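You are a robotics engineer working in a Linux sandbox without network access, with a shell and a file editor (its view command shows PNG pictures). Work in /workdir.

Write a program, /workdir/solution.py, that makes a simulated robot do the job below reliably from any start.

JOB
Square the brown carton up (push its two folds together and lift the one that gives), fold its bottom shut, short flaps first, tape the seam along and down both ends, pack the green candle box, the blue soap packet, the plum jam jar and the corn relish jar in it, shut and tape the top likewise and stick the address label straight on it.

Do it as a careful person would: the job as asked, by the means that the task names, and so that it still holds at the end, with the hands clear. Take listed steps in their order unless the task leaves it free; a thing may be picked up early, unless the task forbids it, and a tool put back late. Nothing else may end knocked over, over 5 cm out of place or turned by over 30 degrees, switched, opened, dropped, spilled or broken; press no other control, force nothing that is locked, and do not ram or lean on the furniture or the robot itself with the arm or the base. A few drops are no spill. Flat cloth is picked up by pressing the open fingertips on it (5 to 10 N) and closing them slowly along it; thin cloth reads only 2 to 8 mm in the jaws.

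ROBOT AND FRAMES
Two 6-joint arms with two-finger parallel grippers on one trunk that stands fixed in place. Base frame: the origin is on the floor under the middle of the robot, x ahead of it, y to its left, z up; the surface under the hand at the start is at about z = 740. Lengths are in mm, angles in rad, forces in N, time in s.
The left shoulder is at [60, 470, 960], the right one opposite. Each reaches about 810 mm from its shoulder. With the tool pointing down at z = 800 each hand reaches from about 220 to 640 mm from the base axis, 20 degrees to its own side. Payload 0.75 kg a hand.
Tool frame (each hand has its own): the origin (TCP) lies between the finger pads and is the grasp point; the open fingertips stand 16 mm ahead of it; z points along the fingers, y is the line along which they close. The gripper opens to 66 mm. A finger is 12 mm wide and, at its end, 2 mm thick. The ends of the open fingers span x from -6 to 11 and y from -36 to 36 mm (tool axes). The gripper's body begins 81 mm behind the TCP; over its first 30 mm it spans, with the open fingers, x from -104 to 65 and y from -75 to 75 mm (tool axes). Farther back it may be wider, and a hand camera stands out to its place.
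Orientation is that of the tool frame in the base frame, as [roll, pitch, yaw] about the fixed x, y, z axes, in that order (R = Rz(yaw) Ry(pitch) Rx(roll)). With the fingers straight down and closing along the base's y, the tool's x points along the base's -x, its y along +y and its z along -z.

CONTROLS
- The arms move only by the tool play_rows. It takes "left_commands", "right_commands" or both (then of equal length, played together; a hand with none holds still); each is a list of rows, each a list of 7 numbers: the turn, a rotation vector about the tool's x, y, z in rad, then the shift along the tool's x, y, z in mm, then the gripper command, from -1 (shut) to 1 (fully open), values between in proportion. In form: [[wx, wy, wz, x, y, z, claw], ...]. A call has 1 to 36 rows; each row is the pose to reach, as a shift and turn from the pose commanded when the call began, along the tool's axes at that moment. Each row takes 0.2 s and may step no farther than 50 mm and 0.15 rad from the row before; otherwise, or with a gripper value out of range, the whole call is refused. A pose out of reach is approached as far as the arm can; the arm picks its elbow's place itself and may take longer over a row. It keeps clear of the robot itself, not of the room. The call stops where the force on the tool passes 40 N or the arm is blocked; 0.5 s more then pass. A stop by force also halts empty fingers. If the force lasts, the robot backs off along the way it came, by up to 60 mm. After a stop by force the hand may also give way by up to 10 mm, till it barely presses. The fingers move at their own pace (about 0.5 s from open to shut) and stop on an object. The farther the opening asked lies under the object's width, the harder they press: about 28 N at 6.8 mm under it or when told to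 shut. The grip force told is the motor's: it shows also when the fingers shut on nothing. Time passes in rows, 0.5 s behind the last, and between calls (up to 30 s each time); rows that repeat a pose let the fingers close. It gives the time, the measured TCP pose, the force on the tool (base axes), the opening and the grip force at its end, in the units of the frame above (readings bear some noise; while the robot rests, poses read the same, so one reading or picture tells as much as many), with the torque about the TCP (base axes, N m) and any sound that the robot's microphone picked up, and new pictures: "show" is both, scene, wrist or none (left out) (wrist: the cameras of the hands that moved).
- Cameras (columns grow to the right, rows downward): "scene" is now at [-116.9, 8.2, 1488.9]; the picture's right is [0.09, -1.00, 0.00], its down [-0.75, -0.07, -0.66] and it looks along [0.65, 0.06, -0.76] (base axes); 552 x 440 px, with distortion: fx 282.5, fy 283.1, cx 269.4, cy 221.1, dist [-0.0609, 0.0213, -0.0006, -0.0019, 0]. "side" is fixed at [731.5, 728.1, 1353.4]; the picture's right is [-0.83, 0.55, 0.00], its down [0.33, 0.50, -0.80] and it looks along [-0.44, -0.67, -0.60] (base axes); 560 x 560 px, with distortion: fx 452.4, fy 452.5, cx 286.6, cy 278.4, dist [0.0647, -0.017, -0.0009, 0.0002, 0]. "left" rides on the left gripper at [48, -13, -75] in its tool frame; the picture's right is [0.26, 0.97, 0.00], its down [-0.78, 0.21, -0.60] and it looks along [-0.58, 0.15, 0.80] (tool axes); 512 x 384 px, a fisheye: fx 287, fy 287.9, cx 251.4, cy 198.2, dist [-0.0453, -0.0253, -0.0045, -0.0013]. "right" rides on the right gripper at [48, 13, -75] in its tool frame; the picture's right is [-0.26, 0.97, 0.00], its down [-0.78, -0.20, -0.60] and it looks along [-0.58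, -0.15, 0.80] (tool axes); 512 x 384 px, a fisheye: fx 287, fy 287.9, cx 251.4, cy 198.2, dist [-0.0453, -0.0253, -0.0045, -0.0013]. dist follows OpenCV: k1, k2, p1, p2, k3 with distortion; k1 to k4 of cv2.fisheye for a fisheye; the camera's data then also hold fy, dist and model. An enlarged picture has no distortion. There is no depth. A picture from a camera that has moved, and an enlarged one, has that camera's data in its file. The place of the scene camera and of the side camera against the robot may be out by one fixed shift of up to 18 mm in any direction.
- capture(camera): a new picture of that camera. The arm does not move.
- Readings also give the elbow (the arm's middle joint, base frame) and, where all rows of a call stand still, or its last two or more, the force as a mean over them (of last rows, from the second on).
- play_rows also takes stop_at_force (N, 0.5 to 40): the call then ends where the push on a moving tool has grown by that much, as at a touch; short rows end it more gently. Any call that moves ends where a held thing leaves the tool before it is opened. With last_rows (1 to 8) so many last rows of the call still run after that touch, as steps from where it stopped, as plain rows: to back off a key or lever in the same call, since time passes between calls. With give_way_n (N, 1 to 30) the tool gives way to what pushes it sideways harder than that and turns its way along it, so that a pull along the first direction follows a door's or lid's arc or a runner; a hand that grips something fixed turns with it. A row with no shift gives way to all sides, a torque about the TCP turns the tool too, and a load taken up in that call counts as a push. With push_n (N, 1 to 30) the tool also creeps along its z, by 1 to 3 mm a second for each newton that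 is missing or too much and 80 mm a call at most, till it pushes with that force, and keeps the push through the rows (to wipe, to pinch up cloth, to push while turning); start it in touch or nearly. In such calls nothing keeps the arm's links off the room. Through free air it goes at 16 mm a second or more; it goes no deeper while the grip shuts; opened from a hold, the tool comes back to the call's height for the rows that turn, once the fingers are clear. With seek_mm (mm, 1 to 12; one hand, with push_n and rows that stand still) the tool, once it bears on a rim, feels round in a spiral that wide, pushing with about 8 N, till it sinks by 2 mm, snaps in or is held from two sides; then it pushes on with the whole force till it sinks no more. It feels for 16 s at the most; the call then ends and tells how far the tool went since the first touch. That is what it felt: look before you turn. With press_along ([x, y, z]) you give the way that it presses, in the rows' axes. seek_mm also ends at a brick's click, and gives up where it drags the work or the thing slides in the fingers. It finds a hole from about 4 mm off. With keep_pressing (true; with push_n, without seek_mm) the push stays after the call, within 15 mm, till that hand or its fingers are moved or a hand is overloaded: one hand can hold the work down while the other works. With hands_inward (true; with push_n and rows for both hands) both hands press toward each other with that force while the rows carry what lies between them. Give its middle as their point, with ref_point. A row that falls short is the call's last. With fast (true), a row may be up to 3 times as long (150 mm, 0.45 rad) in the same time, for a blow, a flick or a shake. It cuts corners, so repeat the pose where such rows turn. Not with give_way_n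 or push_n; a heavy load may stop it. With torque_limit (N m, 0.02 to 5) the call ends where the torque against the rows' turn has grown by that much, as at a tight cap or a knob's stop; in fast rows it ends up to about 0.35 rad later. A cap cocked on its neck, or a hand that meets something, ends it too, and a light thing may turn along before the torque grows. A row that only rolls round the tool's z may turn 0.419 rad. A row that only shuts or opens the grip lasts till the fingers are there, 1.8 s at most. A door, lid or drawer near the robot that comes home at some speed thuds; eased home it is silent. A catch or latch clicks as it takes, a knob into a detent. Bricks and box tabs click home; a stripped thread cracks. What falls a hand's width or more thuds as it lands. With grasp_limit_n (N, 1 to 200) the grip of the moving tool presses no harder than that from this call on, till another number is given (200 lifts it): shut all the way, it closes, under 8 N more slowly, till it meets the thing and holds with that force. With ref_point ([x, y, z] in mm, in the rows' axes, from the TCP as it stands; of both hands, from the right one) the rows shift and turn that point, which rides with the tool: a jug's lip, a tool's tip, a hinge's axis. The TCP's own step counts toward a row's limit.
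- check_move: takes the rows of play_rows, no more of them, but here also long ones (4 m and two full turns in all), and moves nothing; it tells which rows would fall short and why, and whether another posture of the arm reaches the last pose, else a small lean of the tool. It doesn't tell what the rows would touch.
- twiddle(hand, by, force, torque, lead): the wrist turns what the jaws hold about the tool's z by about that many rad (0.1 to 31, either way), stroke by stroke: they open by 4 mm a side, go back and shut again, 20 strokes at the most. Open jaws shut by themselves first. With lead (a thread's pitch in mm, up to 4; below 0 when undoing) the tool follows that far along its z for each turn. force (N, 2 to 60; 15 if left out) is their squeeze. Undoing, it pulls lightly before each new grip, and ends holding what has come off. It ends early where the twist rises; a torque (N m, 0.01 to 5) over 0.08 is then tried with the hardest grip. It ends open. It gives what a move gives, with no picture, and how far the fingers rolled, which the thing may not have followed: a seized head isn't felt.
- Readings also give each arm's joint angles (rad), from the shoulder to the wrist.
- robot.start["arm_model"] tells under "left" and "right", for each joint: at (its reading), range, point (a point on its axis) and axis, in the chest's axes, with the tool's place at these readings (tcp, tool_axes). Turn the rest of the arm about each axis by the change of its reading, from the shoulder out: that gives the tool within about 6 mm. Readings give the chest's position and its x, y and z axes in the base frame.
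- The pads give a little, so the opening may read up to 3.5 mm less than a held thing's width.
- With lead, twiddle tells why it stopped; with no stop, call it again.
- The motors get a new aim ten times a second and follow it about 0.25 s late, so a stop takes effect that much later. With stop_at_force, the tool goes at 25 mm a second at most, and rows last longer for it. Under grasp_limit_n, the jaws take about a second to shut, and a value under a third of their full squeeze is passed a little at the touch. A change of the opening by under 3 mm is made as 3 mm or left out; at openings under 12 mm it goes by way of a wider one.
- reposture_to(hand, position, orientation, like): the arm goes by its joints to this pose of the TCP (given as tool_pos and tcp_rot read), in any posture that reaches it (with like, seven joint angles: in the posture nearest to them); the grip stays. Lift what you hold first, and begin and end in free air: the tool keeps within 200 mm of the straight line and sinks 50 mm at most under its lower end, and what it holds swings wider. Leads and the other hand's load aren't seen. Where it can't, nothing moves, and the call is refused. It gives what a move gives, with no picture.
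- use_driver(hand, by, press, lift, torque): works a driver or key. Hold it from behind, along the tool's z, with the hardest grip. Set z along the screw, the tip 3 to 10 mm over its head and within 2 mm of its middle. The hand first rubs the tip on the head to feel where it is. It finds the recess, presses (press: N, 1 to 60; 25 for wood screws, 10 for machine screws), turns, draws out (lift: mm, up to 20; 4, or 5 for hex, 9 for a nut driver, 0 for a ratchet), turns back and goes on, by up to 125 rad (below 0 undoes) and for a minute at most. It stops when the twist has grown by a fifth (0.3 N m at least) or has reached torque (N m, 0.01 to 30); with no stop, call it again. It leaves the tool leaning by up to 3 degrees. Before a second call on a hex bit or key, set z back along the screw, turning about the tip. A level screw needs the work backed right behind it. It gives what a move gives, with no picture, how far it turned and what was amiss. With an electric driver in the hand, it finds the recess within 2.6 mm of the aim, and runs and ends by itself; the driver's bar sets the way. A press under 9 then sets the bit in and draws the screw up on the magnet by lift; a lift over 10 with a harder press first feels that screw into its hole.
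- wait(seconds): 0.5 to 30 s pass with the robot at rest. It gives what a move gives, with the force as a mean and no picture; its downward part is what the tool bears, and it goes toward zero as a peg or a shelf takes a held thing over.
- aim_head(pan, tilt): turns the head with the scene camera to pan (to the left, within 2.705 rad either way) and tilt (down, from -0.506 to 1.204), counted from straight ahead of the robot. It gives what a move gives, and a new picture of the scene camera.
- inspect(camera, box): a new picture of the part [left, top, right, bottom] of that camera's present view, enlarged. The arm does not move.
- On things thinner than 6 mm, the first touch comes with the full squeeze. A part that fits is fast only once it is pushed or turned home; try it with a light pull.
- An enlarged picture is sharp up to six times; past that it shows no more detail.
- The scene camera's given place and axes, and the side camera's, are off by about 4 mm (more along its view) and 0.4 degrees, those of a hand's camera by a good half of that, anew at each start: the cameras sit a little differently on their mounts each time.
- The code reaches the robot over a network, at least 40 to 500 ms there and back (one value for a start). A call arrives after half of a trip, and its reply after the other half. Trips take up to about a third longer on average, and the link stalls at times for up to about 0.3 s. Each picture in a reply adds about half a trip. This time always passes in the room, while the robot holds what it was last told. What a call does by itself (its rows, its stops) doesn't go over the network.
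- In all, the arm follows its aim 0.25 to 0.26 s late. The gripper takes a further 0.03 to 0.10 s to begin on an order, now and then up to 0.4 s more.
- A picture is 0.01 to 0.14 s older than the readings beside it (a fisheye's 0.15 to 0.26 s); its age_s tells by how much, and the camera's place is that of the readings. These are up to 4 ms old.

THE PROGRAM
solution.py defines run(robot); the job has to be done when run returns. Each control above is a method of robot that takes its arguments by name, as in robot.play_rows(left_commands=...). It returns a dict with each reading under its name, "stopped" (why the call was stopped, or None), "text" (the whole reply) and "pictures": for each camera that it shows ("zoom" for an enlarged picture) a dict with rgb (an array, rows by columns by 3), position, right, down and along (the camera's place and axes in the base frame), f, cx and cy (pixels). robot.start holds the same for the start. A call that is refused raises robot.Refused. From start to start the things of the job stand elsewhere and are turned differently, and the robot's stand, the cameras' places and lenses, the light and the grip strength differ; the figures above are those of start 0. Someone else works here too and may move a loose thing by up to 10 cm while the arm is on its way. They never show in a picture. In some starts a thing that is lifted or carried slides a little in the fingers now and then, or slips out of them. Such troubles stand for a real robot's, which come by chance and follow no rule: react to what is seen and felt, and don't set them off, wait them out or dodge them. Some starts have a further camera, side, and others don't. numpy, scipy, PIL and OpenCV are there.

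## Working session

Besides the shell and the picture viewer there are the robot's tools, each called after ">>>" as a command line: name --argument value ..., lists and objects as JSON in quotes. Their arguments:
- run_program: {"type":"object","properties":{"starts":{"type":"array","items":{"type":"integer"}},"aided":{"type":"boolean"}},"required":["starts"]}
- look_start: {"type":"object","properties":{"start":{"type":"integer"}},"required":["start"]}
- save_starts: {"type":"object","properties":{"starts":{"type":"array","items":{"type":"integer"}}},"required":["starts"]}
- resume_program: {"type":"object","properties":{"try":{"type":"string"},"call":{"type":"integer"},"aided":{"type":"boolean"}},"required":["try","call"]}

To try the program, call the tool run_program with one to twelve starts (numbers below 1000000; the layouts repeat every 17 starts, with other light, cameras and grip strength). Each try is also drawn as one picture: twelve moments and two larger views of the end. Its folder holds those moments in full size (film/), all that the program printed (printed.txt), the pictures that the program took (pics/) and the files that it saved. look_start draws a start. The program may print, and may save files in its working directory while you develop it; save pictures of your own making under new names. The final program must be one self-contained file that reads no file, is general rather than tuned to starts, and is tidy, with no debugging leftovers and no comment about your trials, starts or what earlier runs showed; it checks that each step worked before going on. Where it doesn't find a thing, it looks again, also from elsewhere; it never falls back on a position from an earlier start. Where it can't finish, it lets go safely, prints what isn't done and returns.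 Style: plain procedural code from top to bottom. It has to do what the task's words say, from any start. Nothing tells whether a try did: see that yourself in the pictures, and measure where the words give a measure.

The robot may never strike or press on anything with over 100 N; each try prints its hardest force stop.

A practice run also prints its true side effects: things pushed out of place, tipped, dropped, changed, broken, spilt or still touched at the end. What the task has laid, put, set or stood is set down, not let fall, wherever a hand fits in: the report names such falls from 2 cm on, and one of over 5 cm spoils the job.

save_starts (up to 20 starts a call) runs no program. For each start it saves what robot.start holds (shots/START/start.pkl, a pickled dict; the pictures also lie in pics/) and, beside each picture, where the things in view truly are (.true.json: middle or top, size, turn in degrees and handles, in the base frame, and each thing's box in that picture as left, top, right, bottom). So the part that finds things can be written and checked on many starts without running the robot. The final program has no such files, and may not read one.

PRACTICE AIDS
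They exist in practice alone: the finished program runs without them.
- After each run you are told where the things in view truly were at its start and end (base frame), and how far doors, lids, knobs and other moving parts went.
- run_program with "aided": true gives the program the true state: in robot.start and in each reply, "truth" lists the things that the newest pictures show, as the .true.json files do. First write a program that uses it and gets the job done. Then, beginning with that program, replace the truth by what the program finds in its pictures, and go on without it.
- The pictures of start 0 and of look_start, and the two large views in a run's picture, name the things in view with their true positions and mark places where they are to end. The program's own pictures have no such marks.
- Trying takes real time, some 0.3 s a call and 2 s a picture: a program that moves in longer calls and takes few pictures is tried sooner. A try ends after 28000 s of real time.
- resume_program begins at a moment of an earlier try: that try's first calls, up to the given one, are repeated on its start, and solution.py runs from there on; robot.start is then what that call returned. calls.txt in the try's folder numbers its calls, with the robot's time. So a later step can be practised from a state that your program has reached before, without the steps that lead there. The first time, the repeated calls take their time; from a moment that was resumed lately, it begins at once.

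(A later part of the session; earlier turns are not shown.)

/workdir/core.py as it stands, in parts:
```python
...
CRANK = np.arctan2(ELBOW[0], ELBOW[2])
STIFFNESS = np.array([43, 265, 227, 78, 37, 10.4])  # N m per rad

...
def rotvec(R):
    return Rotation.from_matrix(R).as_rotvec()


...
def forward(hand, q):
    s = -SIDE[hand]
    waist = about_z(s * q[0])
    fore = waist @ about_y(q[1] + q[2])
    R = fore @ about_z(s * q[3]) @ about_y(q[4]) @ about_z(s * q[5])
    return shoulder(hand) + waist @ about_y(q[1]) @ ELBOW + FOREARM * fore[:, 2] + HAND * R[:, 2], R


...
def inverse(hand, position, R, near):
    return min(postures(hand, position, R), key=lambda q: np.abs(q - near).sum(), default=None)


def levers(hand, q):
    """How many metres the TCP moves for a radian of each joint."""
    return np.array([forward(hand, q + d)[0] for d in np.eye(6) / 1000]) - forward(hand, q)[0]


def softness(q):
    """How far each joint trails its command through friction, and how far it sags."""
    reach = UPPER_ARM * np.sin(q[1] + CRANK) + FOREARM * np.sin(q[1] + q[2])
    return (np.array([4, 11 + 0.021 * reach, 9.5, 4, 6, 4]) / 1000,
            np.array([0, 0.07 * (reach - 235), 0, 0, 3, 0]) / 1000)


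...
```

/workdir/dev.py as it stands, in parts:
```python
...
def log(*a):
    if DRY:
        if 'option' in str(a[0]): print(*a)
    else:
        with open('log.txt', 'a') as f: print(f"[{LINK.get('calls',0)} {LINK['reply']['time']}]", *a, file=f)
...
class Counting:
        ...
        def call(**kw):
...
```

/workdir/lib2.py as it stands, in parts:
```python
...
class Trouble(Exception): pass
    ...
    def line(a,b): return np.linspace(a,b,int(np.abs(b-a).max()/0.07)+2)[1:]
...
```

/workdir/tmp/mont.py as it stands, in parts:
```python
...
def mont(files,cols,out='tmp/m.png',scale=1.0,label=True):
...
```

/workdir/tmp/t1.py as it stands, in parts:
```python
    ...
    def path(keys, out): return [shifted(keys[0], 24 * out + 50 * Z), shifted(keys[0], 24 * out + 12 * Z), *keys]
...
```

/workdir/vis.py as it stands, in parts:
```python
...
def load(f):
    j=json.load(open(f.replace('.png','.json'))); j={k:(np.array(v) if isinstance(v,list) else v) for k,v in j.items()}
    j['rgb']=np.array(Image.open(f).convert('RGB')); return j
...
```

>>> run_program --starts '[1,7,5]' --aided true

```text
start 1: the program ran to its end; ended at 43 s after 28 calls; force stops 1, the hardest at 40 N; side effects: farm carton right is still touched; farm carton back is still touched; farm carton left is still touched; picture: runs/070_start1/film.png
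truly, at the start (base frame, mm): brown carton middle [415.0, 105.0, 742.0], turned -90.0 degrees; green candle box middle [333.0, 484.0, 760.0], turned -99.0 degrees; brown carton inside top [370.0, 105.0, 828.0], turned -90.0 degrees; blue soap packet middle [410.0, 298.0, 755.0], turned -4.0 degrees; plum jam jar middle [335.0, 375.0, 773.0], turned 77.0 degrees; corn relish jar middle [324.0, 295.0, 773.0], turned -175.0 degrees; address label middle [495.0, -300.0, 815.0], turned -90.0 degrees; brown carton back bottom flap middle [321.0, -65.0, 752.0], turned to 0.0 degrees (shut 90.0, open 0.0); brown carton back wall middle [415.0, -65.0, 752.0], turned to 178.0 degrees (shut 90.0, open 0.0); brown carton front bottom flap middle [321.0, 105.0, 742.0], turned to 0.0 degrees (shut 90.0, open 0.0); brown carton left bottom flap middle [325.0, 140.0, 749.0], turned to 0.0 degrees (shut 90.0, open 0.0); brown carton back top flap middle [509.0, -65.0, 752.0], turned to 0.0 degrees (shut 90.0, open 0.0); brown carton left wall middle [415.0, 140.0, 749.0], turned to 2.0 degrees (shut 90.0, open 0.0); brown carton front top flap middle [509.0, 105.0, 742.0], turned to 0.0 degrees (shut 90.0, open 0.0); brown carton left top flap middle [505.0, 140.0, 749.0], turned to 0.0 degrees (shut 90.0, open 0.0); red tape gun middle [550.0, 406.0, 769.0], turned -82.0 degrees
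truly, at the end (base frame, mm): brown carton middle [443.0, 88.0, 787.0], turned -93.0 degrees; green candle box middle [333.0, 484.0, 760.0], turned -99.0 degrees; brown carton inside top [400.0, 123.0, 867.0], turned -93.0 degrees; blue soap packet middle [410.0, 298.0, 755.0], turned -4.0 degrees; plum jam jar middle [335.0, 375.0, 773.0], turned 77.0 degrees; corn relish jar middle [324.0, 295.0, 773.0], turned -175.0 degrees; address label middle [495.0, -300.0, 815.0], turned -90.0 degrees; brown carton left wall middle [445.0, 123.0, 780.0], turned to 2.0 degrees (shut 90.0, open 0.0); brown carton right wall middle [432.0, -101.0, 867.0], turned to 2.0 degrees (shut 90.0, open 0.0); brown carton left top flap middle [534.0, 118.0, 780.0], turned to 0.0 degrees (shut 90.0, open 0.0); brown carton right bottom flap middle [342.0, -96.0, 866.0], turned to -0.0 degrees (shut 90.0, open 0.0); brown carton left bottom flap middle [355.0, 128.0, 780.0], turned to 0.0 degrees (shut 90.0, open 0.0); brown carton back wall middle [434.0, -66.0, 860.0], turned to 178.0 degrees (shut 90.0, open 0.0); brown carton front top flap middle [536.0, 83.0, 787.0], turned to 0.0 degrees (shut 90.0, open 0.0); brown carton front bottom flap middle [349.0, 93.0, 787.0], turned to 0.0 degrees (shut 90.0, open 0.0); brown carton back bottom flap middle [340.0, -60.0, 860.0], turned to 0.0 degrees (shut 90.0, open 0.0)
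truly, parts that move: brown carton back bottom flap turns from 90 (shut) to 0 (open) degrees: 0 at the start, 0 to 0 on the way, 0 at the end; brown carton back wall turns from 90 (shut) to 0 (open) degrees: 178 at the start, 178 to 178 on the way, 178 at the end; brown carton front bottom flap turns from 90 (shut) to 0 (open) degrees: 0 at the start, 0 to 0 on the way, 0 at the end; brown carton left bottom flap turns from 90 (shut) to 0 (open) degrees: 0 at the start, 0 to 0 on the way, 0 at the end; brown carton back top flap turns from 90 (shut) to 0 (open) degrees: 0 at the start, 0 to 0 on the way, 0 at the end; brown carton left wall turns from 90 (shut) to 0 (open) degrees: 2 at the start, 2 to 2 on the way, 2 at the end; brown carton front top flap turns from 90 (shut) to 0 (open) degrees: 0 at the start, 0 to 0 on the way, 0 at the end; brown carton left top flap turns from 90 (shut) to 0 (open) degrees: 0 at the start, 0 to 0 on the way, 0 at the end
TROUBLE in square_up stopped in row 11 (left hand): the force on the tool passed its limit at 40 N (the readings are from after the stop); the commanded pose is now the measured one ['square_up:697', 'play:266']

start 7: the program ran to its end; ended at 407 s after 242 calls; force stops 0; side effects: none; picture: runs/070_start7/film.png
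truly, at the start (base frame, mm): brown carton middle [403.0, 64.0, 742.0], turned -90.0 degrees; green candle box middle [413.0, 453.0, 760.0], turned -109.0 degrees; brown carton inside top [358.0, 64.0, 828.0], turned -90.0 degrees; blue soap packet middle [441.0, 319.0, 755.0], turned -40.0 degrees; plum jam jar middle [288.0, 420.0, 773.0], turned -90.0 degrees; corn relish jar middle [305.0, 323.0, 773.0], turned -60.0 degrees; address label middle [471.0, -297.0, 815.0], turned -98.0 degrees; brown carton back bottom flap middle [307.0, -105.0, 752.0], turned to 0.0 degrees (shut 90.0, open 0.0); brown carton front bottom flap middle [309.0, 65.0, 742.0], turned to 0.0 degrees (shut 90.0, open 0.0); brown carton left bottom flap middle [313.0, 100.0, 749.0], turned to 0.0 degrees (shut 90.0, open 0.0); brown carton back wall middle [401.0, -106.0, 752.0], turned to 178.0 degrees (shut 90.0, open 0.0); brown carton right bottom flap middle [311.0, -140.0, 745.0], turned to -0.0 degrees (shut 90.0, open 0.0); brown carton left wall middle [403.0, 99.0, 749.0], turned to 2.0 degrees (shut 90.0, open 0.0); brown carton back top flap middle [495.0, -107.0, 752.0], turned to 0.0 degrees (shut 90.0, open 0.0); red tape gun middle [586.0, 428.0, 769.0], turned -95.0 degrees; brown carton front top flap middle [496.0, 63.0, 742.0], turned to 0.0 degrees (shut 90.0, open 0.0)
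truly, at the end (base frame, mm): brown carton middle [314.0, 78.0, 876.0], turned -134.0 degrees; green candle box middle [413.0, 453.0, 760.0], turned -109.0 degrees; brown carton inside top [376.0, 18.0, 921.0], turned -134.0 degrees; blue soap packet middle [441.0, 319.0, 755.0], turned -40.0 degrees; plum jam jar middle [288.0, 420.0, 773.0], turned -90.0 degrees; corn relish jar middle [305.0, 323.0, 773.0], turned -60.0 degrees; address label middle [471.0, -297.0, 815.0], turned -98.0 degrees; brown carton front top flap middle [314.0, 77.0, 783.0], turned to 0.9 degrees (shut 90.0, open 0.0); brown carton right wall middle [290.0, -73.0, 876.0], turned to 87.7 degrees (shut 90.0, open 0.0); brown carton right bottom flap middle [321.0, -43.0, 922.0], turned to 92.3 degrees (shut 90.0, open 0.0); brown carton front bottom flap middle [345.0, 48.0, 927.0], turned to 90.2 degrees (shut 90.0, open 0.0); brown carton left bottom flap middle [427.0, 73.0, 923.0], turned to 90.4 degrees (shut 90.0, open 0.0); brown carton right top flap middle [289.0, -72.0, 787.0], turned to -0.0 degrees (shut 90.0, open 0.0); brown carton back bottom flap middle [403.0, -17.0, 928.0], turned to 89.3 degrees (shut 90.0, open 0.0); brown carton left wall middle [458.0, 103.0, 876.0], turned to 87.7 degrees (shut 90.0, open 0.0); brown carton left top flap middle [458.0, 103.0, 787.0], turned to 0.0 degrees (shut 90.0, open 0.0)
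truly, parts that move: brown carton back bottom flap turns from 90 (shut) to 0 (open) degrees: 0 at the start, -14 to 89.7 on the way, 89.3 at the end; brown carton front bottom flap turns from 90 (shut) to 0 (open) degrees: 0 at the start, -2.6 to 90.3 on the way, 90.2 at the end; brown carton left bottom flap turns from 90 (shut) to 0 (open) degrees: 0 at the start, 0 to 172 on the way, 90.4 at the end; brown carton back wall turns from 90 (shut) to 0 (open) degrees: 178 at the start, 52 to 178 on the way, 92.3 at the end; brown carton right bottom flap turns from 90 (shut) to 0 (open) degrees: -0 at the start, -0 to 172 on the way, 92.3 at the end; brown carton left wall turns from 90 (shut) to 0 (open) degrees: 2 at the start, 2 to 128 on the way, 87.7 at the end; brown carton back top flap turns from 90 (shut) to 0 (open) degrees: 0 at the start, -1.3 to 1.9 on the way, 1 at the end; brown carton front top flap turns from 90 (shut) to 0 (open) degrees: 0 at the start, -0.6 to 4.8 on the way, 0.9 at the end
TROUBLE in turn_over the right hand cannot reach [465. -96. 866.] ['turn_over:1073', 'approach:476', 'choose:1222', 'choose:415']

start 5: the program ran to its end; ended at 432 s after 246 calls; force stops 1, the hardest at 49 N; side effects: farm carton back is still touched; farm carton back bottom is still touched; farm carton front top is still touched; picture: runs/070_start5/film.png
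truly, at the start (base frame, mm): brown carton middle [315.0, 105.0, 742.0], turned -90.0 degrees; green candle box middle [301.0, 426.0, 760.0], turned 119.0 degrees; brown carton inside top [270.0, 105.0, 828.0], turned -90.0 degrees; blue soap packet middle [302.0, 311.0, 755.0], turned -111.0 degrees; plum jam jar middle [205.0, 405.0, 773.0], turned -90.0 degrees; corn relish jar middle [205.0, 305.0, 773.0], turned -90.0 degrees; address label middle [395.0, -300.0, 815.0], turned -90.0 degrees; label feeder middle [421.0, -300.0, 777.0], turned -90.0 degrees; red tape gun middle [450.0, 406.0, 769.0], turned -82.0 degrees
truly, at the end (base frame, mm): brown carton middle [367.0, 81.0, 929.0], turned -146.0 degrees; green candle box middle [301.0, 426.0, 760.0], turned 119.0 degrees; brown carton inside top [421.0, 0.0, 937.0], turned -146.0 degrees; blue soap packet middle [302.0, 311.0, 755.0], turned -111.0 degrees; plum jam jar middle [205.0, 405.0, 773.0], turned -90.0 degrees; corn relish jar middle [205.0, 305.0, 773.0], turned -90.0 degrees; address label middle [395.0, -300.0, 815.0], turned -90.0 degrees; brown carton back bottom flap middle [439.0, -39.0, 926.0], turned to 89.8 degrees (shut 90.0, open 0.0); brown carton front top flap middle [347.0, 110.0, 842.0], turned to 1.6 degrees (shut 90.0, open 0.0); brown carton back wall middle [450.0, -56.0, 862.0], turned to 92.3 degrees (shut 90.0, open 0.0); brown carton right bottom flap middle [354.0, -47.0, 937.0], turned to 91.1 degrees (shut 90.0, open 0.0); brown carton front bottom flap middle [400.0, 31.0, 959.0], turned to 90.2 degrees (shut 90.0, open 0.0); brown carton left bottom flap middle [483.0, 43.0, 938.0], turned to 92.7 degrees (shut 90.0, open 0.0); brown carton right wall middle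 [307.0, -56.0, 896.0], turned to 87.7 degrees (shut 90.0, open 0.0); brown carton right top flap middle [287.0, -27.0, 813.0], turned to -1.1 degrees (shut 90.0, open 0.0); brown carton back top flap middle [428.0, -22.0, 778.0], turned to 6.9 degrees (shut 90.0, open 0.0)
truly, parts that move: brown carton left wall turns from 90 (shut) to 0 (open) degrees: 2 at the start, 2 to 128.7 on the way, 87.7 at the end; brown carton left top flap turns from 90 (shut) to 0 (open) degrees: 0 at the start, 0 to 0 on the way, 0 at the end; brown carton left bottom flap turns from 90 (shut) to 0 (open) degrees: 0 at the start, 0 to 172 on the way, 92.7 at the end; brown carton front top flap turns from 90 (shut) to 0 (open) degrees: 0 at the start, 0 to 2.8 on the way, 1.6 at the end; brown carton front bottom flap turns from 90 (shut) to 0 (open) degrees: 0 at the start, -6.9 to 90.3 on the way, 90.2 at the end; brown carton back wall turns from 90 (shut) to 0 (open) degrees: 178 at the start, 51.3 to 178 on the way, 92.3 at the end; brown carton back top flap turns from 90 (shut) to 0 (open) degrees: 0 at the start, -0.3 to 7.1 on the way, 6.9 at the end; brown carton back bottom flap turns from 90 (shut) to 0 (open) degrees: 0 at the start, -14.2 to 90.3 on the way, 89.8 at the end
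TROUBLE in turn_over stopped in row 22 (left hand): the force on the tool passed its limit at 49 N (the readings are from after the stop); the commanded pose is now the measured one ['turn_over:1093', 'play:266']
```

```bash
cd /workdir; cat > tmp/lg.sh <<'E'
#!/bin/bash
# lg.sh RUN START [FROM_STAGE] [WIDTH]
f=$(ls -d /workdir/runs/$(printf %03d $1)_start$2*|head -1)/log.txt
sed -n "/===== ${3:-survey}/,\$p" $f | grep -v option | sed 's/np.float64//g; s/array//g; s/  */ /g; s/\[ /[/g; s/ [a-z]*=-\?0\b//g; s/z=\[740.0, 74[34].0\]//' | cut -c1-${4:-170}
E
chmod +x tmp/lg.sh; tmp/lg.sh 70 1
```

```text
[0 0.0] ===== survey
[5 7.1] ===== free_carton
[5 7.1] ===== square_up
[8 19.1] look [415. 20.1] yaw 90 wall 2 (off [0. 0.1] 0 2)  bw=178 lw=2
[23 36.2] touch {'left': ([0. , 0. , 0.3]), 'right': ([-0. , -0. , -1.8])} 16.1
[23 36.2] squeezed l: e=[7.8 6. 5. ] ae=1.0.0 r: e=[3.9 -10.1 -0.1].8 gap=55.8
[25 39.5] lifted 11.3 15.3 l: e=[12.9 7.1 10.9] ae=1.9.0 r: e=[5.3 -8.2 -1.2].6 gap=55.3
[26 39.5] tilt=12 z=[740.0, 793.0] bw=178 lw=2
[27 39.5] !! ['stopped in row 11 (left hand): the force on the tool passed its limit at 40 N (the readings are from after the stop); the commanded pose is now the measure
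[27 42.9] TROUBLE stopped in row 11 (left hand): the force on the tool passed its limit at 40 N (the readings are from after the stop); the commanded pose is now the meas
[28 42.9] END tilt=22 z=[740.0, 833.0] bw=178 lw=2
```

```bash
cd /workdir; sed -i 's/s\/ \[a-z\]\*=-\\?0\\b\/\/g/s\/ [a-z][a-z]f=-\\?0\\b\/\/g/' tmp/lg.sh; tmp/lg.sh 70 7 square_up 150; cat > tmp/reg.py <<'E'
import sys,pickle,numpy as np; sys.path.insert(0,'/workdir'); import core as K
from scipy.spatial.transform import Rotation as Rot
for h in K.HANDS:
    D=[];T=[];Q=[]
    for d in sys.argv[1:]:
        f=open(d+'/forces.pkl','rb')
        while True:
            try: c,r=pickle.load(f)
            except EOFError: break
            cmd,q,p,rot,F,M=r[h]; q=np.delete(np.array(q),2); qc=K.inverse(h,*cmd,q); q=K.inverse(h,np.array(p),Rot.from_euler('xyz',rot).as_matrix(),q)
            if qc is None or q is None or abs(q[4])<0.3: continue
            R=K.forward(h,q)[1]; W=np.array([K.rotvec(K.forward(h,q+e)[1]@R.T)*1000 for e in np.eye(6)/1000])
            D.append(qc-q); T.append(-(K.levers(h,q)@F+W@M))
    D=np.array(D);T=np.array(T)
    print(h,len(D),[(round(np.polyfit(D[:,j],T[:,j],1)[0]),round(float(np.corrcoef(D[:,j],T[:,j])[0,1]),2)) for j in range(6)])
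E
python3 tmp/reg.py runs/070_start7 runs/070_start5
```

```text
[5 7.3] ===== square_up
[8 18.6] look [403. -20.9] yaw 90 wall 2 (off [0. 0.1] 0 2) tilt=0  bw=178 lw=2
[24 35.4] touch {'left': ([-0. , -0. , -4.1]), 'right': ([-0. , -0. , -1.3])} 17.3
[24 35.4] squeezed l: e=[8.2 8.5 5.1] ae=0.3 gap=0.0 r: e=[4.6 -8.8 1.5] ae=1.0 gap=56.0
[26 38.6] lifted 25.0 30.8 l: e=[17.3 16.6 7.6] ae=1.4 gap=0.0 r: e=[7.2 -14.2 -1.1] ae=1.8 gap=56.2
[27 38.6] tilt=12 z=[740.0, 792.0] bw=178 lw=2
[30 43.3] look [405.5 3.1] yaw 89 wall 2 (off [2.5 24. ] -1 0) tilt=0  bw=178 lw=2
[33 45.9] look [405.5 3.1] yaw 89 wall 2 (off [0. 0.] 0 0) tilt=0  bw=178 lw=2
[48 61.2] touch {'left': ([-0. , -0. , -3.8]), 'right': ([0. , 0. , -2.9])} 21.1
[48 61.2] squeezed l: e=[9.9 11.7 0.9] ae=1.2 gap=0.0 r: e=[0.1 -9.3 -1.1] ae=1.3 gap=56.0
[49 63.5] lifted 21.1 33.8 l: e=[14.1 18.1 0.9] ae=2.1 gap=0.0 r: e=[5. -15.5 -3.2] ae=1.8 gap=56.2
[50 63.5] tilt=11 z=[741.0, 792.0] bw=178 lw=2
[53 68.2] look [407. 4.1] yaw 88 wall 2 (off [1.5 1. ] -1 0) tilt=0  bw=178 lw=2
[56 70.6] look [407. 4.1] yaw 88 wall 2 (off [0. 0.] 0 0) tilt=0  bw=178 lw=2
[71 86.2] touch {'left': ([-0. , -0. , -4.1]), 'right': ([0. , 0. , -0.9])} 21.8
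[71 86.2] squeezed l: e=[6.9 12.8 1.1] ae=1.3 gap=0.0 r: e=[0.5 -8.8 -1.2] ae=1.1 gap=56.0
[72 88.5] lifted 21.8 19.0 l: e=[8.1 11.9 1. ] ae=1.4 gap=0.0 r: e=[3.6 -7. -0.1] ae=1.0 gap=55.2
[73 88.5] tilt=0 z=[740.0, 745.0] bw=148 lw=32
[76 96.1] caged l: e=[5.9 8.3 -0.6] ae=1.0 gap=0.0 r: e=[2.7 -0.2 12.8] ae=1.9 gap=66.0
[77 96.1] tilt=1 z=[740.0, 749.0] bw=93 lw=87 rw=87
[80 105.5] bent l: e=[-1.1 0.3 -0.7] ae=0.5 gap=0.0 r: e=[2.7 3.3 7.2] ae=1.1 gap=66.0
[81 105.5] tilt=0  bw=52 fbf=1 lw=128 rw=128
[83 107.9] look [408.5 -25.6] yaw 89 wall 108 (off [2.5 1.8] 1 8) tilt=0  bw=72 fbf=1 lw=108 rw=108
[83 107.9] ===== stand_up
[85 111.8] look [408.5 -25.6] yaw 89 wall 108 (off [0. 0.] 0 0) tilt=0  bw=72 lw=108 rw=108
[91 117.9] look [409.9 -29.5] yaw 88 wall 108 (off [1.5 -3.9] -1 0) tilt=0  bw=72 lw=108 rw=108
[94 128.3] look [409.9 -29.9] yaw 88 wall 109 (off [0. -0.4] 0 0) tilt=0  bw=71 fbf=1 lw=109 rw=109
[99 134.7] pinched l: e=[1.4 -3.3 11.4] ae=1.6 gap=0.0 r: e=[0.3 2. -7. ] ae=1.2 gap=2.5
[102 146.1] hanging l: e=[-0. 1.2 -1. ] ae=0.5 gap=0.0 r: e=[1.5 -3.7 0.4] ae=0.7 gap=2.5
[106 150.9] look [373.6 -12.7] yaw 23 wall 72 (off [8.6 -17.7] -12 0) tilt=90 z=[826.0, 927.0] bbf=-2 btf=2 bw=108 fbf=1 lw=72 rw=72
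[106 150.9] ===== fold_bottom_short_flaps
[108 155.5] look [373.6 -12.7] yaw 23 wall 72 (off [0. 0.] 0 0) tilt=90 z=[826.0, 927.0] bbf=-2 btf=2 bw=108 fbf=1 ftf=1 lw=72 rw=72
[116 164.3] look [340.7 -3. ] yaw 38 wall 72 (off [-2.9 7. ] 3 -0) tilt=90 z=[826.0, 927.0] bbf=-1 bw=108 ftf=1 lw=72 rw=72
[119 177.2] look [340.7 -3. ] yaw 38 wall 72 (off [0. 0.] 0 0) tilt=90 z=[826.0, 927.0] bbf=-1 bw=108 ftf=1 lw=72 rw=72
[126 188.8] look [362.6 5.7] yaw 39 wall 88 (off [-2.4 0.7] 1 -0) tilt=90 z=[826.0, 928.0] bbf=-1 bw=92 fbf=-1 ftf=1 lw=88 rbf=114 rw=88
[131 202.4] look [364.2 7.4] yaw 39 wall 87 (off [1.6 1.7] 0 -0) tilt=90 z=[826.0, 927.0] bbf=-1 btf=-1 bw=93 lw=87 rbf=63 rw=87
[134 211.2] creased l: e=[-1. 5.1 0.5] ae=0.9 gap=9.0 r: e=[-1.6 -4.6 -15.8] ae=2.2 gap=56.0
[138 222.3] look [363.5 6.4] yaw 40 wall 87 (off [-0.7 -1. ] 1 0) tilt=90 z=[826.0, 927.0] bbf=-1 bw=93 lbf=122 lw=87 rbf=63 rw=87
[143 232.2] creased l: e=[-1.1 0.2 0. ] ae=0.4 gap=65.5 r: e=[-1.1 -0.4 -0. ] ae=0.4 gap=8.5
[145 236.7] look [357.4 7.6] yaw 43 wall 88 (off [-6.1 1.2] 3 0) tilt=90 z=[826.0, 927.0] bbf=-1 bw=92 lbf=91 lw=88 rbf=95 rw=88
[145 236.7] ===== fold_long_flaps
[148 248.7] look [357.4 7.6] yaw 43 wall 88 (off [0. 0.] 0 0) tilt=90 z=[826.0, 927.0] bbf=-1 bw=92 ftf=1 lbf=91 lw=88 rbf=95
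[153 257.9] folded l: e=[0.7 -0.4 10.5] ae=1.2 gap=0.0 r: e=[8.7 -5. 12.2] ae=1.7 gap=0.0
[154 257.9] look [360.4 11.6] yaw 43 wall 88 (off [3. 4.] 0 0) tilt=90 z=[826.0, 929.0] bbf=87 bw=92 fbf=90 ftf=2 lbf=90 lw=88 rbf=92
[155 261.3] holding l: e=[1.8 -0.9 10. ] ae=1.5 gap=0.0 r: e=[5.7 -2.6 16.3] ae=1.9 gap=66.0
[157 263.1] look [359.5 12.5] yaw 44 wall 88 (off [-0.9 1. ] 1 0) tilt=90 z=[826.0, 927.0] bbf=83 btf=-1 bw=92 fbf=85 lbf=90 lw=88 rbf=92 rw=88
[157 263.1] ===== take_gun
[160 273.3] gun ([586.0, 428.0, 769.0], -95.0, 0)
[168 290.0] gun up l: e=[2. 0.2 -10.7] ae=1.4 gap=21.8 r: e=[1.2 0.1 20.2] ae=2.3 gap=66.0
[168 290.0] ===== tape_seam
[169 296.5] roller [-163.5 22.5 14.4] lag [3, -1, 12] 21.8 
[174 300.8] held [0.7 -3.7 2.9] roller [-162.6 2.2 -26.7] was [-164.7 -0.4 -19.9]
[179 304.9] held [0.6 -3.4 2.9] roller [-166.8 -1.4 -20.1] was [-166.1 0. -19. ]
[180 307.5] roller [-136.6 -1. -63.6] lag [1, 1, 2] 21.8 
[181 308.8] roller [-134.9 1.6 -63.5] lag [5, -2, 0] 21.8 
[183 310.7] roller [-134. -0.1 -42.7] lag [4, 0, 2] 21.8 
[184 312.2] roller [-133.1 0.4 -23.5] lag [3, -1, 2] 21.8 
[185 313.5] roller [-132.6 -0.2 -8.1] lag [3, 0, 2] 21.8 
[186 315.8] roller [-146.6 0.1 34.8] lag [3, 0, 0] 21.8 
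[192 320.0] held [0.6 -3.4 4.2] roller [-116.3 2.3 36.2] was [-113. 1.1 34.4]
[196 322.9] held [0.6 -3. 4.3] roller [-115.2 -1. 34. ] was [-114.4 0.3 34.6]
[197 322.9] !! ['heard: rip']
[197 325.7] roller [-112.2 -4.3 14.8] lag [-3, -3, -17] 21.8 heard: rip
[198 325.7] !! ['heard: rip']
[198 327.5] roller [-82.6 -3.1 13.3] lag [0, -3, -15] 21.8 heard: rip
[201 330.5] !! ['heard: rip, rip']
[201 333.5] roller [-1.5 -2.8 12.4] lag [0, -3, -14] 21.8 heard: rip, rip
[202 333.5] !! ['heard: rip, rip, rip']
[202 337.0] roller [98.2 -1.5 10.6] lag [0, -3, -12] 21.8 heard: rip, rip, rip
[203 338.5] roller [118.9 -0.7 9.4] lag [-1, -3, -11] 21.8 
[205 338.5] look [363.5 9.5] yaw 44 wall 88 (off [4. -3.] 0 0) tilt=90 z=[826.0, 927.0] bbf=89 btf=2 bw=92 fbf=90 lbf=90 lw=88 rbf=92 rw=88
[207 345.6] look [363.5 9.5] yaw 44 wall 88 (off [0. 0.] 0 0) tilt=90 z=[826.0, 927.0] bbf=89 bw=92 fbf=90 lbf=90 lw=88 rbf=92 rw=88
[213 355.2] roller [163.9 1. 26.7] lag [-2, -1, -3] 22.0 
[216 358.5] held [-0.3 1.7 2.4] roller [181.3 -5. -2.6] was [159.1 0.5 -7.2]
[221 362.5] held [-0.4 2.1 2.6] roller [158.1 -0.6 -5.9] was [158.6 -0.3 -8.6]
[222 362.5] !! ['heard: rip']
[222 364.1] roller [146.8 0.1 -9.7] lag [-8, -3, 0] 22.0 heard: rip
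[223 364.1] !! ['heard: rip']
[223 365.6] roller [141.3 -1.6 -6.5] lag [-16, -5, -4] 22.5 heard: rip
[224 365.6] !! ['heard: rip']
[224 367.6] roller [139.2 -2.4 -35.3] lag [-14, -4, -7] 22.8 heard: rip
[225 369.6] roller [138.7 -4.5 -59.2] lag [-13, -2, -9] 22.8 
[227 375.6] roller [150.7 -2.4 -57.7] lag [-18, -3, -9] 22.8 
[228 378.9] roller [163.5 30.4 50.9] lag [1, 0, -1] 22.8 
[230 380.5] ===== put_gun_back
[231 380.5] !! ['heard: snap']
[235 386.9] held [-0.4 1.9 -1.3] roller [434.8 153.2 -129.6] was [411.5 151.5 -113.7]
[240 399.9] gun ([623.0, 426.0, 769.0], -93.0, 0)
[240 399.9] ===== turn_over
[241 406.2] TROUBLE the right hand cannot reach [465. -96. 866.]
[242 406.2] END tilt=90 z=[826.0, 927.0] bbf=89 fbf=90 ftf=1 lbf=90 lw=88 rbf=92 rw=88
left 392 [(122, 0.88), (66, 0.66), (118, 0.67), (14, 0.41), (23, 0.23), (6, 0.61)]
right 394 [(49, 0.51), (79, 0.6), (107, 0.6), (6, 0.22), (14, 0.23), (0, 0.13)]
```

```bash
cd /workdir; python3 -c "import matplotlib" 2>&1; cat >> tmp/reg.py <<'E'
    import cv2
    row=[]
    for j in range(6):
        im=np.full((220,220,3),255,np.uint8); sx=np.abs(D[:,j]).max(); sy=np.abs(T[:,j]).max()
        cv2.line(im,(0,110),(220,110),(200,200,200)); cv2.line(im,(110,0),(110,220),(200,200,200))
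        for d,t in zip(D[:,j],T[:,j]): cv2.circle(im,(int(110+105*d/sx),int(110-105*t/sy)),1,(0,0,200),-1)
        cv2.putText(im,f'{sx*1000:.0f}mrad {sy:.1f}Nm',(3,12),0,0.4,(0,0,0)); row.append(im)
    globals().setdefault('rows',[]).append(np.hstack(row))
cv2.imwrite('/workdir/tmp/m.png',np.vstack(rows))
E
python3 tmp/reg.py runs/070_start7 runs/070_start5
```

```text
Traceback (most recent call last):
  File "<string>", line 1, in <module>
    import matplotlib
ModuleNotFoundError: No module named 'matplotlib'
left 392 [(122, 0.88), (66, 0.66), (118, 0.67), (14, 0.41), (23, 0.23), (6, 0.61)]
right 394 [(49, 0.51), (79, 0.6), (107, 0.6), (6, 0.22), (14, 0.23), (0, 0.13)]
```

View /workdir/tmp/m.png

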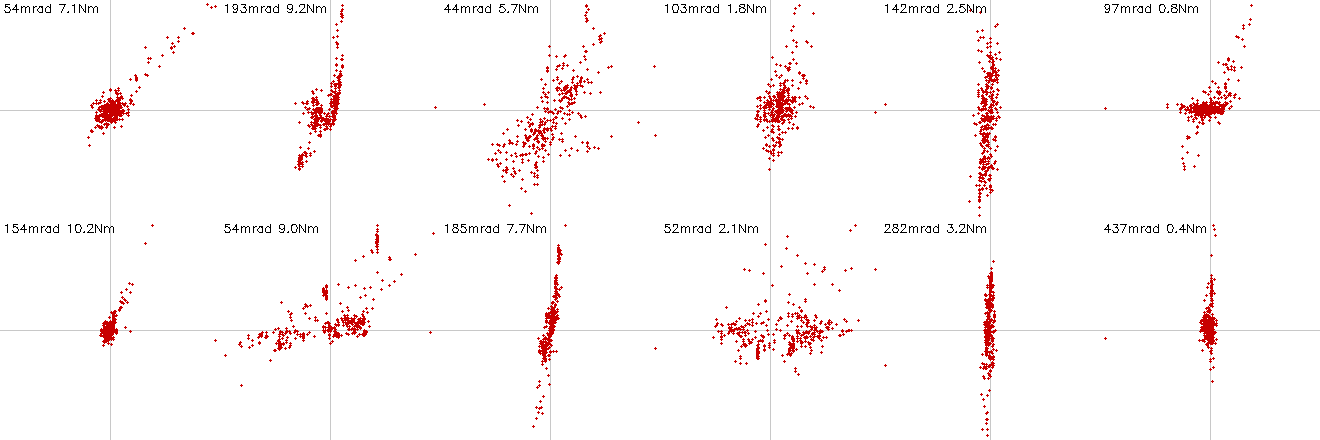

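```bash
cd /workdir; python3 - <<'E'
s=open('tmp/reg.py').read()
s=s.replace("D.append(qc-q);","w,sag=K.softness(q); d=qc+sag-q\n            if np.abs(d).max()>0.07: continue\n            D.append(d-np.clip(d,-w,w));").replace("for d in sys.argv[1:]:","for dd in sys.argv[1:]:").replace("open(d+'/forces","open(dd+'/forces")
open('tmp/reg.py','w').write(s)
E
python3 tmp/reg.py runs/070_start7 runs/070_start5; tmp/lg.sh 70 5 free_carton 150 | grep -v "off \[-\?0. -\?0.\]" | sed 's/tilt=90 z=[^]]*]//; s/ gap=[0-9.]*//g; s/ ae=[0-9.]*//g'
```

```text
left 391 [(153, 0.9), (255, 0.82), (180, 0.47), (22, 0.48), (72, 0.25), (10, 0.66)]
right 393 [(144, 0.82), (246, 0.76), (524, 0.77), (7, 0.24), (70, 0.23), (1, 0.15)]
[5 2.8] ===== free_carton
[8 14.9] look [315. 20.1] yaw 90 wall 2 (off [0. 0.1] 0 2) tilt=0  bw=178 lw=2 rw=2
[24 32.3] touch {'left': ([-0. , -0. , -2.3]), 'right': ([0. , 0. , -7.2])} 21.6
[24 32.3] squeezed l: e=[8.7 10.6 0.5] r: e=[0.6 -11. -4.5]
[27 36.2] look [340. 21.1] yaw 90 wall 2 (off [-0.5 1. ] 0 0) tilt=0  bw=178 lw=2 rw=2
[27 36.2] ===== square_up
[45 55.4] touch {'left': ([-0., -0., -2.]), 'right': ([0., 0., -2.])} 21.9
[45 55.4] squeezed l: e=[6.7 11.3 0.1] r: e=[0.3 -10.6 -4.1]
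[46 57.7] lifted 21.9 35.9 l: e=[12. 19.6 -0.1] r: e=[2.1 -16.3 -6.7]
[47 57.7] tilt=11 z=[741.0, 791.0] bw=178 lw=2 rw=2
[50 62.6] look [333. 22.1] yaw 88 wall 2 (off [-7. 1.1] -2 0) tilt=0  bw=178 lw=2 rw=2
[68 81.7] touch {'left': ([-0. , -0. , -2.2]), 'right': ([0. , 0. , -0.5])} 22.9
[68 81.7] squeezed l: e=[8. 13.4 0.4] r: e=[-2.4 -9.2 -3.5]
[69 84.1] lifted 22.9 21.2 l: e=[10.6 13.4 0.3] r: e=[0.2 -7.5 -2.5]
[70 84.1] tilt=0 z=[740.0, 745.0] bw=147 lw=33 rw=33
[74 93.0] caged l: e=[3.9 5. -0.8] r: e=[-0.4 4.1 9.7]
[75 93.0] tilt=0  bw=91 lw=89 rw=89
[78 102.0] bent l: e=[-0.3 1.7 -0.1] r: e=[0.4 3.2 2.9]
[79 102.0] tilt=0  bw=51 lw=129 rw=129
[81 104.5] look [334.8 -1.7] yaw 86 wall 108 (off [2.9 7.7] -2 8) tilt=0  bw=72 lw=108 rw=108
[81 104.5] ===== stand_up
[89 115.3] look [336.9 -5.1] yaw 86 wall 108 (off [2. -3.4] 0 0) tilt=0  bw=72 lw=108 rw=108
[91 123.8] look [336.9 -4.8] yaw 86 wall 109 (off [0. 0.3] 0 0) tilt=0  bw=71 lw=109 rw=109
[96 130.3] pinched l: e=[4.5 0.3 8.4] r: e=[2.2 2.9 -0.2]
[99 142.0] hanging l: e=[0.7 0.4 0.7] r: e=[1.2 1. 5.7]
[103 147.1] look [395.7 22.6] yaw 28 wall 76 (off [30.7 17.6] -7 4)  bbf=-5 btf=2 bw=104 fbf=-7 lw=76 rbf=-1 rw=76
[103 147.1] ===== fold_bottom_short_flaps
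[111 159.6] look [353. -2.5] yaw 35 wall 79 (off [4.7 4.2] 0 3)  bbf=-5 bw=101 fbf=-3 ftf=1 lw=79 rbf=-1 rw=79
[113 168.1] look [352.1 -3.4] yaw 35 wall 79 (off [-0.9 -0.9] 0 0)  bbf=-5 bw=101 fbf=-3 ftf=1 lw=79 rbf=-1 rw=79
[120 180.0] look [365.3 3. ] yaw 37 wall 88 (off [0.3 -2. ] 2 -0)  bbf=-5 bw=92 fbf=-3 ftf=3 lw=88 rbf=113 rw=88
[125 192.2] look [363.2 1.6] yaw 36 wall 87 (off [-2.1 -1.4] -1 -1)  bbf=-5 bw=93 fbf=-4 lw=87 rbf=64 rw=87
[130 203.4] creased l: e=[0.2 4.3 1.7] r: e=[-1.3 -2.7 -11.7]
[134 214.5] look [359.9 16.5] yaw 32 wall 87 (off [-3.2 14.9] -4 -0)  bbf=-5 bw=93 fbf=-7 lbf=135 lw=87 rbf=63 rw=87
[139 223.8] creased l: e=[-1. 0.7 2.1] r: e=[2.1 -1.7 0.1]
[141 228.3] look [368.5 8.8] yaw 27 wall 88 (off [8.6 -7.7] -5 1)  bbf=-5 bw=92 fbf=-7 lbf=94 lw=88 rbf=95 rw=88
[141 228.3] ===== fold_long_flaps
[149 249.8] folded l: e=[1.2 -1.9 3.5] r: e=[5.5 -1.5 8.4]
[150 249.8] look [371.5 6.8] yaw 27 wall 88 (off [3. -2.] 0 0)  bbf=86 btf=1 bw=92 fbf=90 lbf=93 lw=88 rbf=91
[153 255.2] holding l: e=[1.4 -2.4 3.5] r: e=[2.3 3.7 17.1]
[155 257.1] look [371.5 8.8] yaw 27 wall 88 (off [0. 2.] 0 0)  bbf=90 bw=92 fbf=87 lbf=93 lw=88 rbf=91 rw=88
[155 257.1] ===== take_gun
[158 269.6] gun ([450.0, 406.0, 769.0], -82.0, 0)
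[166 287.1] gun up l: e=[0.7 -1.4 -12.6] r: e=[2.4 4. 17.3]
[166 287.1] ===== tape_seam
[167 292.1] roller [-162.4 25.9 7.4] lag [1, 1, 19] 21.6 
[172 296.4] held [0.4 -2.4 1.8] roller [-163.6 7.2 -16.6] was [-162.7 -1.7 -18.4]
[177 300.8] held [0.4 -2.1 1.5] roller [-162.2 -0.1 -20.4] was [-163.7 0.8 -20. ]
[178 303.6] roller [-136.9 -0.8 -60.5] lag [0, 0, -2] 21.6 
[179 305.0] roller [-135.2 -1. -62.9] lag [4, -1, -1] 21.6 
[181 307.1] roller [-134.6 0.3 -44.1] lag [3, 0, 2] 21.6 
[182 308.6] roller [-134.5 1.1 -23.6] lag [2, -1, 2] 21.6 
[183 310.0] roller [-134.1 1.3 -9.5] lag [2, -1, 3] 21.6 
[184 312.4] roller [-143.7 1.4 34.1] lag [-1, -1, 1] 21.6 
[188 315.0] held [0.3 -1.7 1.3] roller [-115.2 0. 36.3] was [-114.7 0.6 35.3]
[189 315.0] !! ['heard: rip']
[189 317.9] roller [-112.8 -5.4 14.1] lag [-1, -2, -16] 21.6 heard: rip
[190 317.9] !! ['heard: rip']
[190 319.9] roller [-81.5 -4.7 13.7] lag [1, -2, -16] 21.6 heard: rip
[193 323.2] !! ['heard: rip, rip']
[193 326.2] roller [-0.9 -4.9 13.7] lag [1, -1, -16] 21.6 heard: rip, rip
[194 326.2] !! ['heard: rip, rip, rip']
[194 329.7] roller [99.7 -2.1 14.2] lag [2, -3, -16] 21.6 heard: rip, rip, rip
[195 329.7] !! ['heard: rip']
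[195 331.3] roller [118.4 -2.9 14.3] lag [1, -1, -16] 21.6 heard: rip
[197 331.3] look [371.5 7.8] yaw 27 wall 88 (off [0. -1.] 0 0)  bbf=90 bw=92 fbf=90 lbf=93 lw=88 rbf=91 rw=88
[203 346.4] roller [163.8 2.3 31.9] lag [0, -2, -9] 21.6 
[208 351.7] held [0.5 -2.8 -0. ] roller [155.9 4.5 -5.6] was [160.6 -1. -8.3]
[213 355.8] held [0.5 -2.8 0.6] roller [158.8 -0.9 -5.7] was [159.3 -1.3 -8. ]
[214 357.5] roller [137.9 -1.4 -10.9] lag [-1, 1, 5] 21.6 
[215 357.5] !! ['heard: rip']
[215 359.1] roller [134.6 0.5 -8.8] lag [-10, -5, 0] 21.6 heard: rip
[216 359.1] !! ['heard: rip']
[216 361.2] roller [133.2 0.1 -34.6] lag [-8, -4, -8] 21.6 heard: rip
[217 363.1] roller [127.4 -6. -56.6] lag [1, 4, -17] 23.6 
[219 369.4] roller [137.4 -1.5 -65.4] lag [-7, -2, 0] 23.4 
[220 369.4] !! ['heard: snap']
[220 372.8] roller [162.5 29.1 46.6] lag [0, 2, 4] 23.2 heard: snap
[222 374.5] ===== put_gun_back
[225 379.4] held [-0.3 1.5 -3.7] roller [206.5 255.3 -118. ] was [180.2 245.1 -115.3]
[230 392.6] gun ([453.0, 408.0, 769.0], -77.0, 0)
[230 392.6] ===== turn_over
[234 412.3] look [372.5 11.8] yaw 27 wall 88 (off [1. 4.] 0 0)  bbf=90 bw=92 fbf=90 ftf=1 lbf=93 lw=88 rbf=91 rw=88
[241 420.1] {'left': ([-0.2, 0.4, 0. ]), 'right': ([2.9, -5.6, -0. ])}
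[241 420.1] clamped l: e=[-2.8 1.3 -4.3] r: e=[-6.3 0.9 -4.5]
[242 420.1] look [371.8 15.6] yaw 25 wall 88 (off [-0.7 3.8] -2 0)  bbf=90 bw=92 fbf=90 ftf=1 lbf=93 lw=88 rbf=91 rw=88
[243 426.2] half l: e=[1.9 0.6 4.5] r: e=[-10.6 8.4 -1.5]
[244 426.2] tilt=107 z=[870.0, 968.0] bbf=90 btf=5 bw=92 fbf=90 ftf=1 lbf=93 rbf=91 rw=88
[245 426.2] !! ['stopped in row 22 (left hand): the force on the tool passed its limit at 49 N (the readings are from after the stop); the commanded p
[245 431.7] TROUBLE stopped in row 22 (left hand): the force on the tool passed its limit at 49 N (the readings are from after the stop); the commande
[246 431.7] END tilt=113 z=[882.0, 976.0] bbf=90 btf=7 bw=92 fbf=90 ftf=2 lbf=93 rbf=91 rtf=-1 rw=88
```

View /workdir/tmp/m.png

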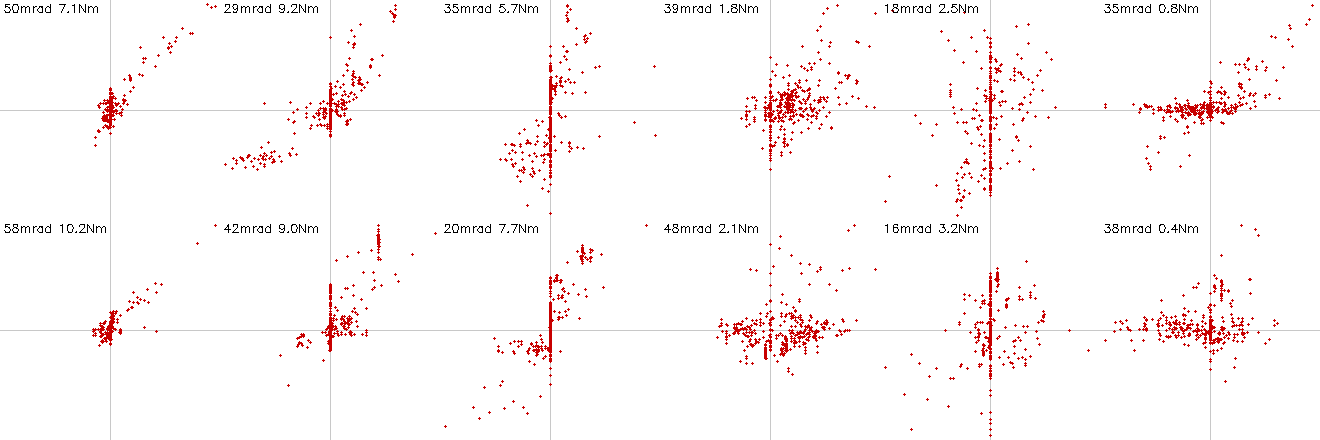

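```bash
cd /workdir; cat > tmp/pic.py <<'E'
"""pic.py RUN START COLS SCALE call... : montage of the zooms taken at those calls"""
import sys,glob; sys.path.insert(0,'/workdir/tmp'); from mont import mont
def files(run,start,calls):
    d=glob.glob(f'/workdir/runs/{int(run):03d}_start{start}')[0]; L=[l.split() for l in open(d+'/calls.txt')]
    cs=[int(l[0]) for l in L if l[3] in('inspect','capture','aim_head')]; fs=[f for f in sorted(glob.glob(d+'/pics/*.png')) if '/000_' not in f]
    m=dict(zip(cs[::-1],fs[::-1])); return [m[min(m,key=lambda k:abs(k-int(c)))] for c in calls]
if __name__=='__main__': mont(files(sys.argv[1],sys.argv[2],sys.argv[5:]),int(sys.argv[3]),'/workdir/tmp/m.png',float(sys.argv[4]))
E
python3 tmp/pic.py 70 7 3 0.75 182 187 199 204 226 229; cp tmp/m.png tmp/m1.png;  python3 tmp/pic.py 70 5 3 0.75 218 221 234 242 244 246
```

```text
(no output)
```

View /workdir/tmp/m1.png

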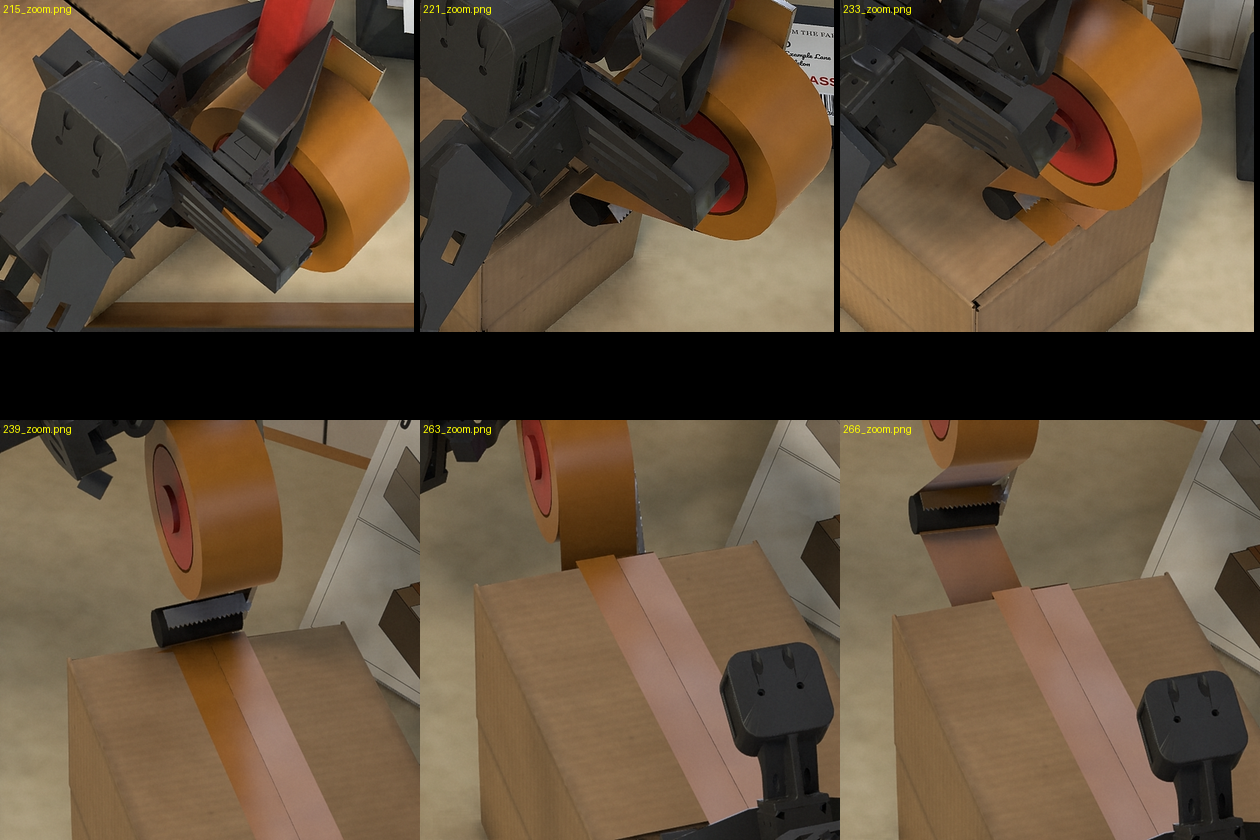

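View /workdir/tmp/m.png

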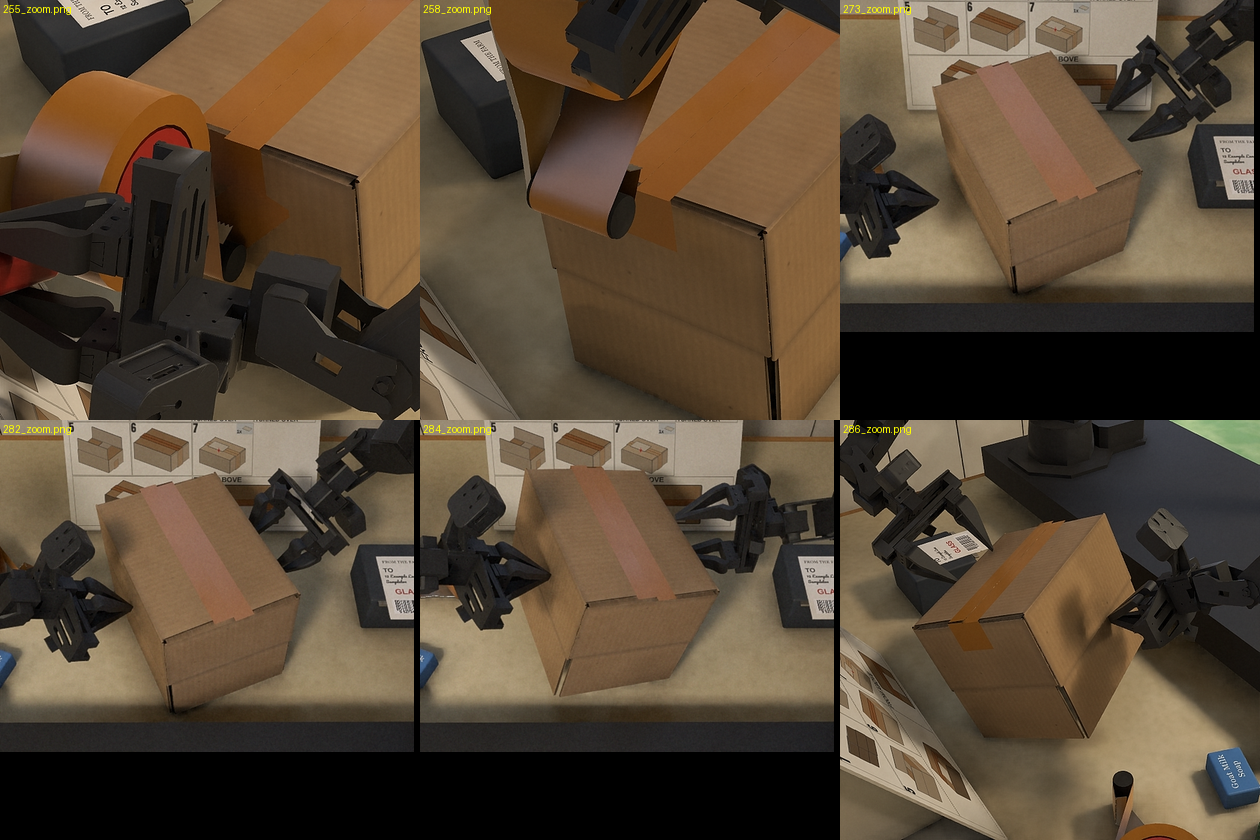

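```bash
cd /workdir; sed -i 's/STIFFNESS = np.array(\[43, 265, 227, 78, 37, 10.4\])/STIFFNESS = np.array([150, 265, 265, 60, 90, 22])/' core.py; python3 tmp/pic.py 70 7 2 1 235 242; grep -n "heard" runs/06[01]*/printed.txt | cut -c1-220 | head -30
```

```text
runs/061_start3/printed.txt:7:(105, -4, 50) roller [103.8  -3.8   3.6] lag [ 2.3 -0.   5.2] gap 21.8 ['heard: rip']
runs/061_start3/printed.txt:15:(135, -12, 10) roller [137.2  -1.6 -15. ] lag [ 2.2 -1.1 -3. ] gap 21.8 ['heard: snap, rip']
runs/061_start3/printed.txt:17:(125, -12, 10) roller [135.3  -2.7 -17.3] lag [ 9.7  0.7 -3.8] gap 21.8 ['heard: rip']
runs/061_start3/printed.txt:20:(115, -22, 10) roller [126.   -3.3 -24.5] lag [9.5 1.  1.5] gap 23.4 ['heard: rip']
```

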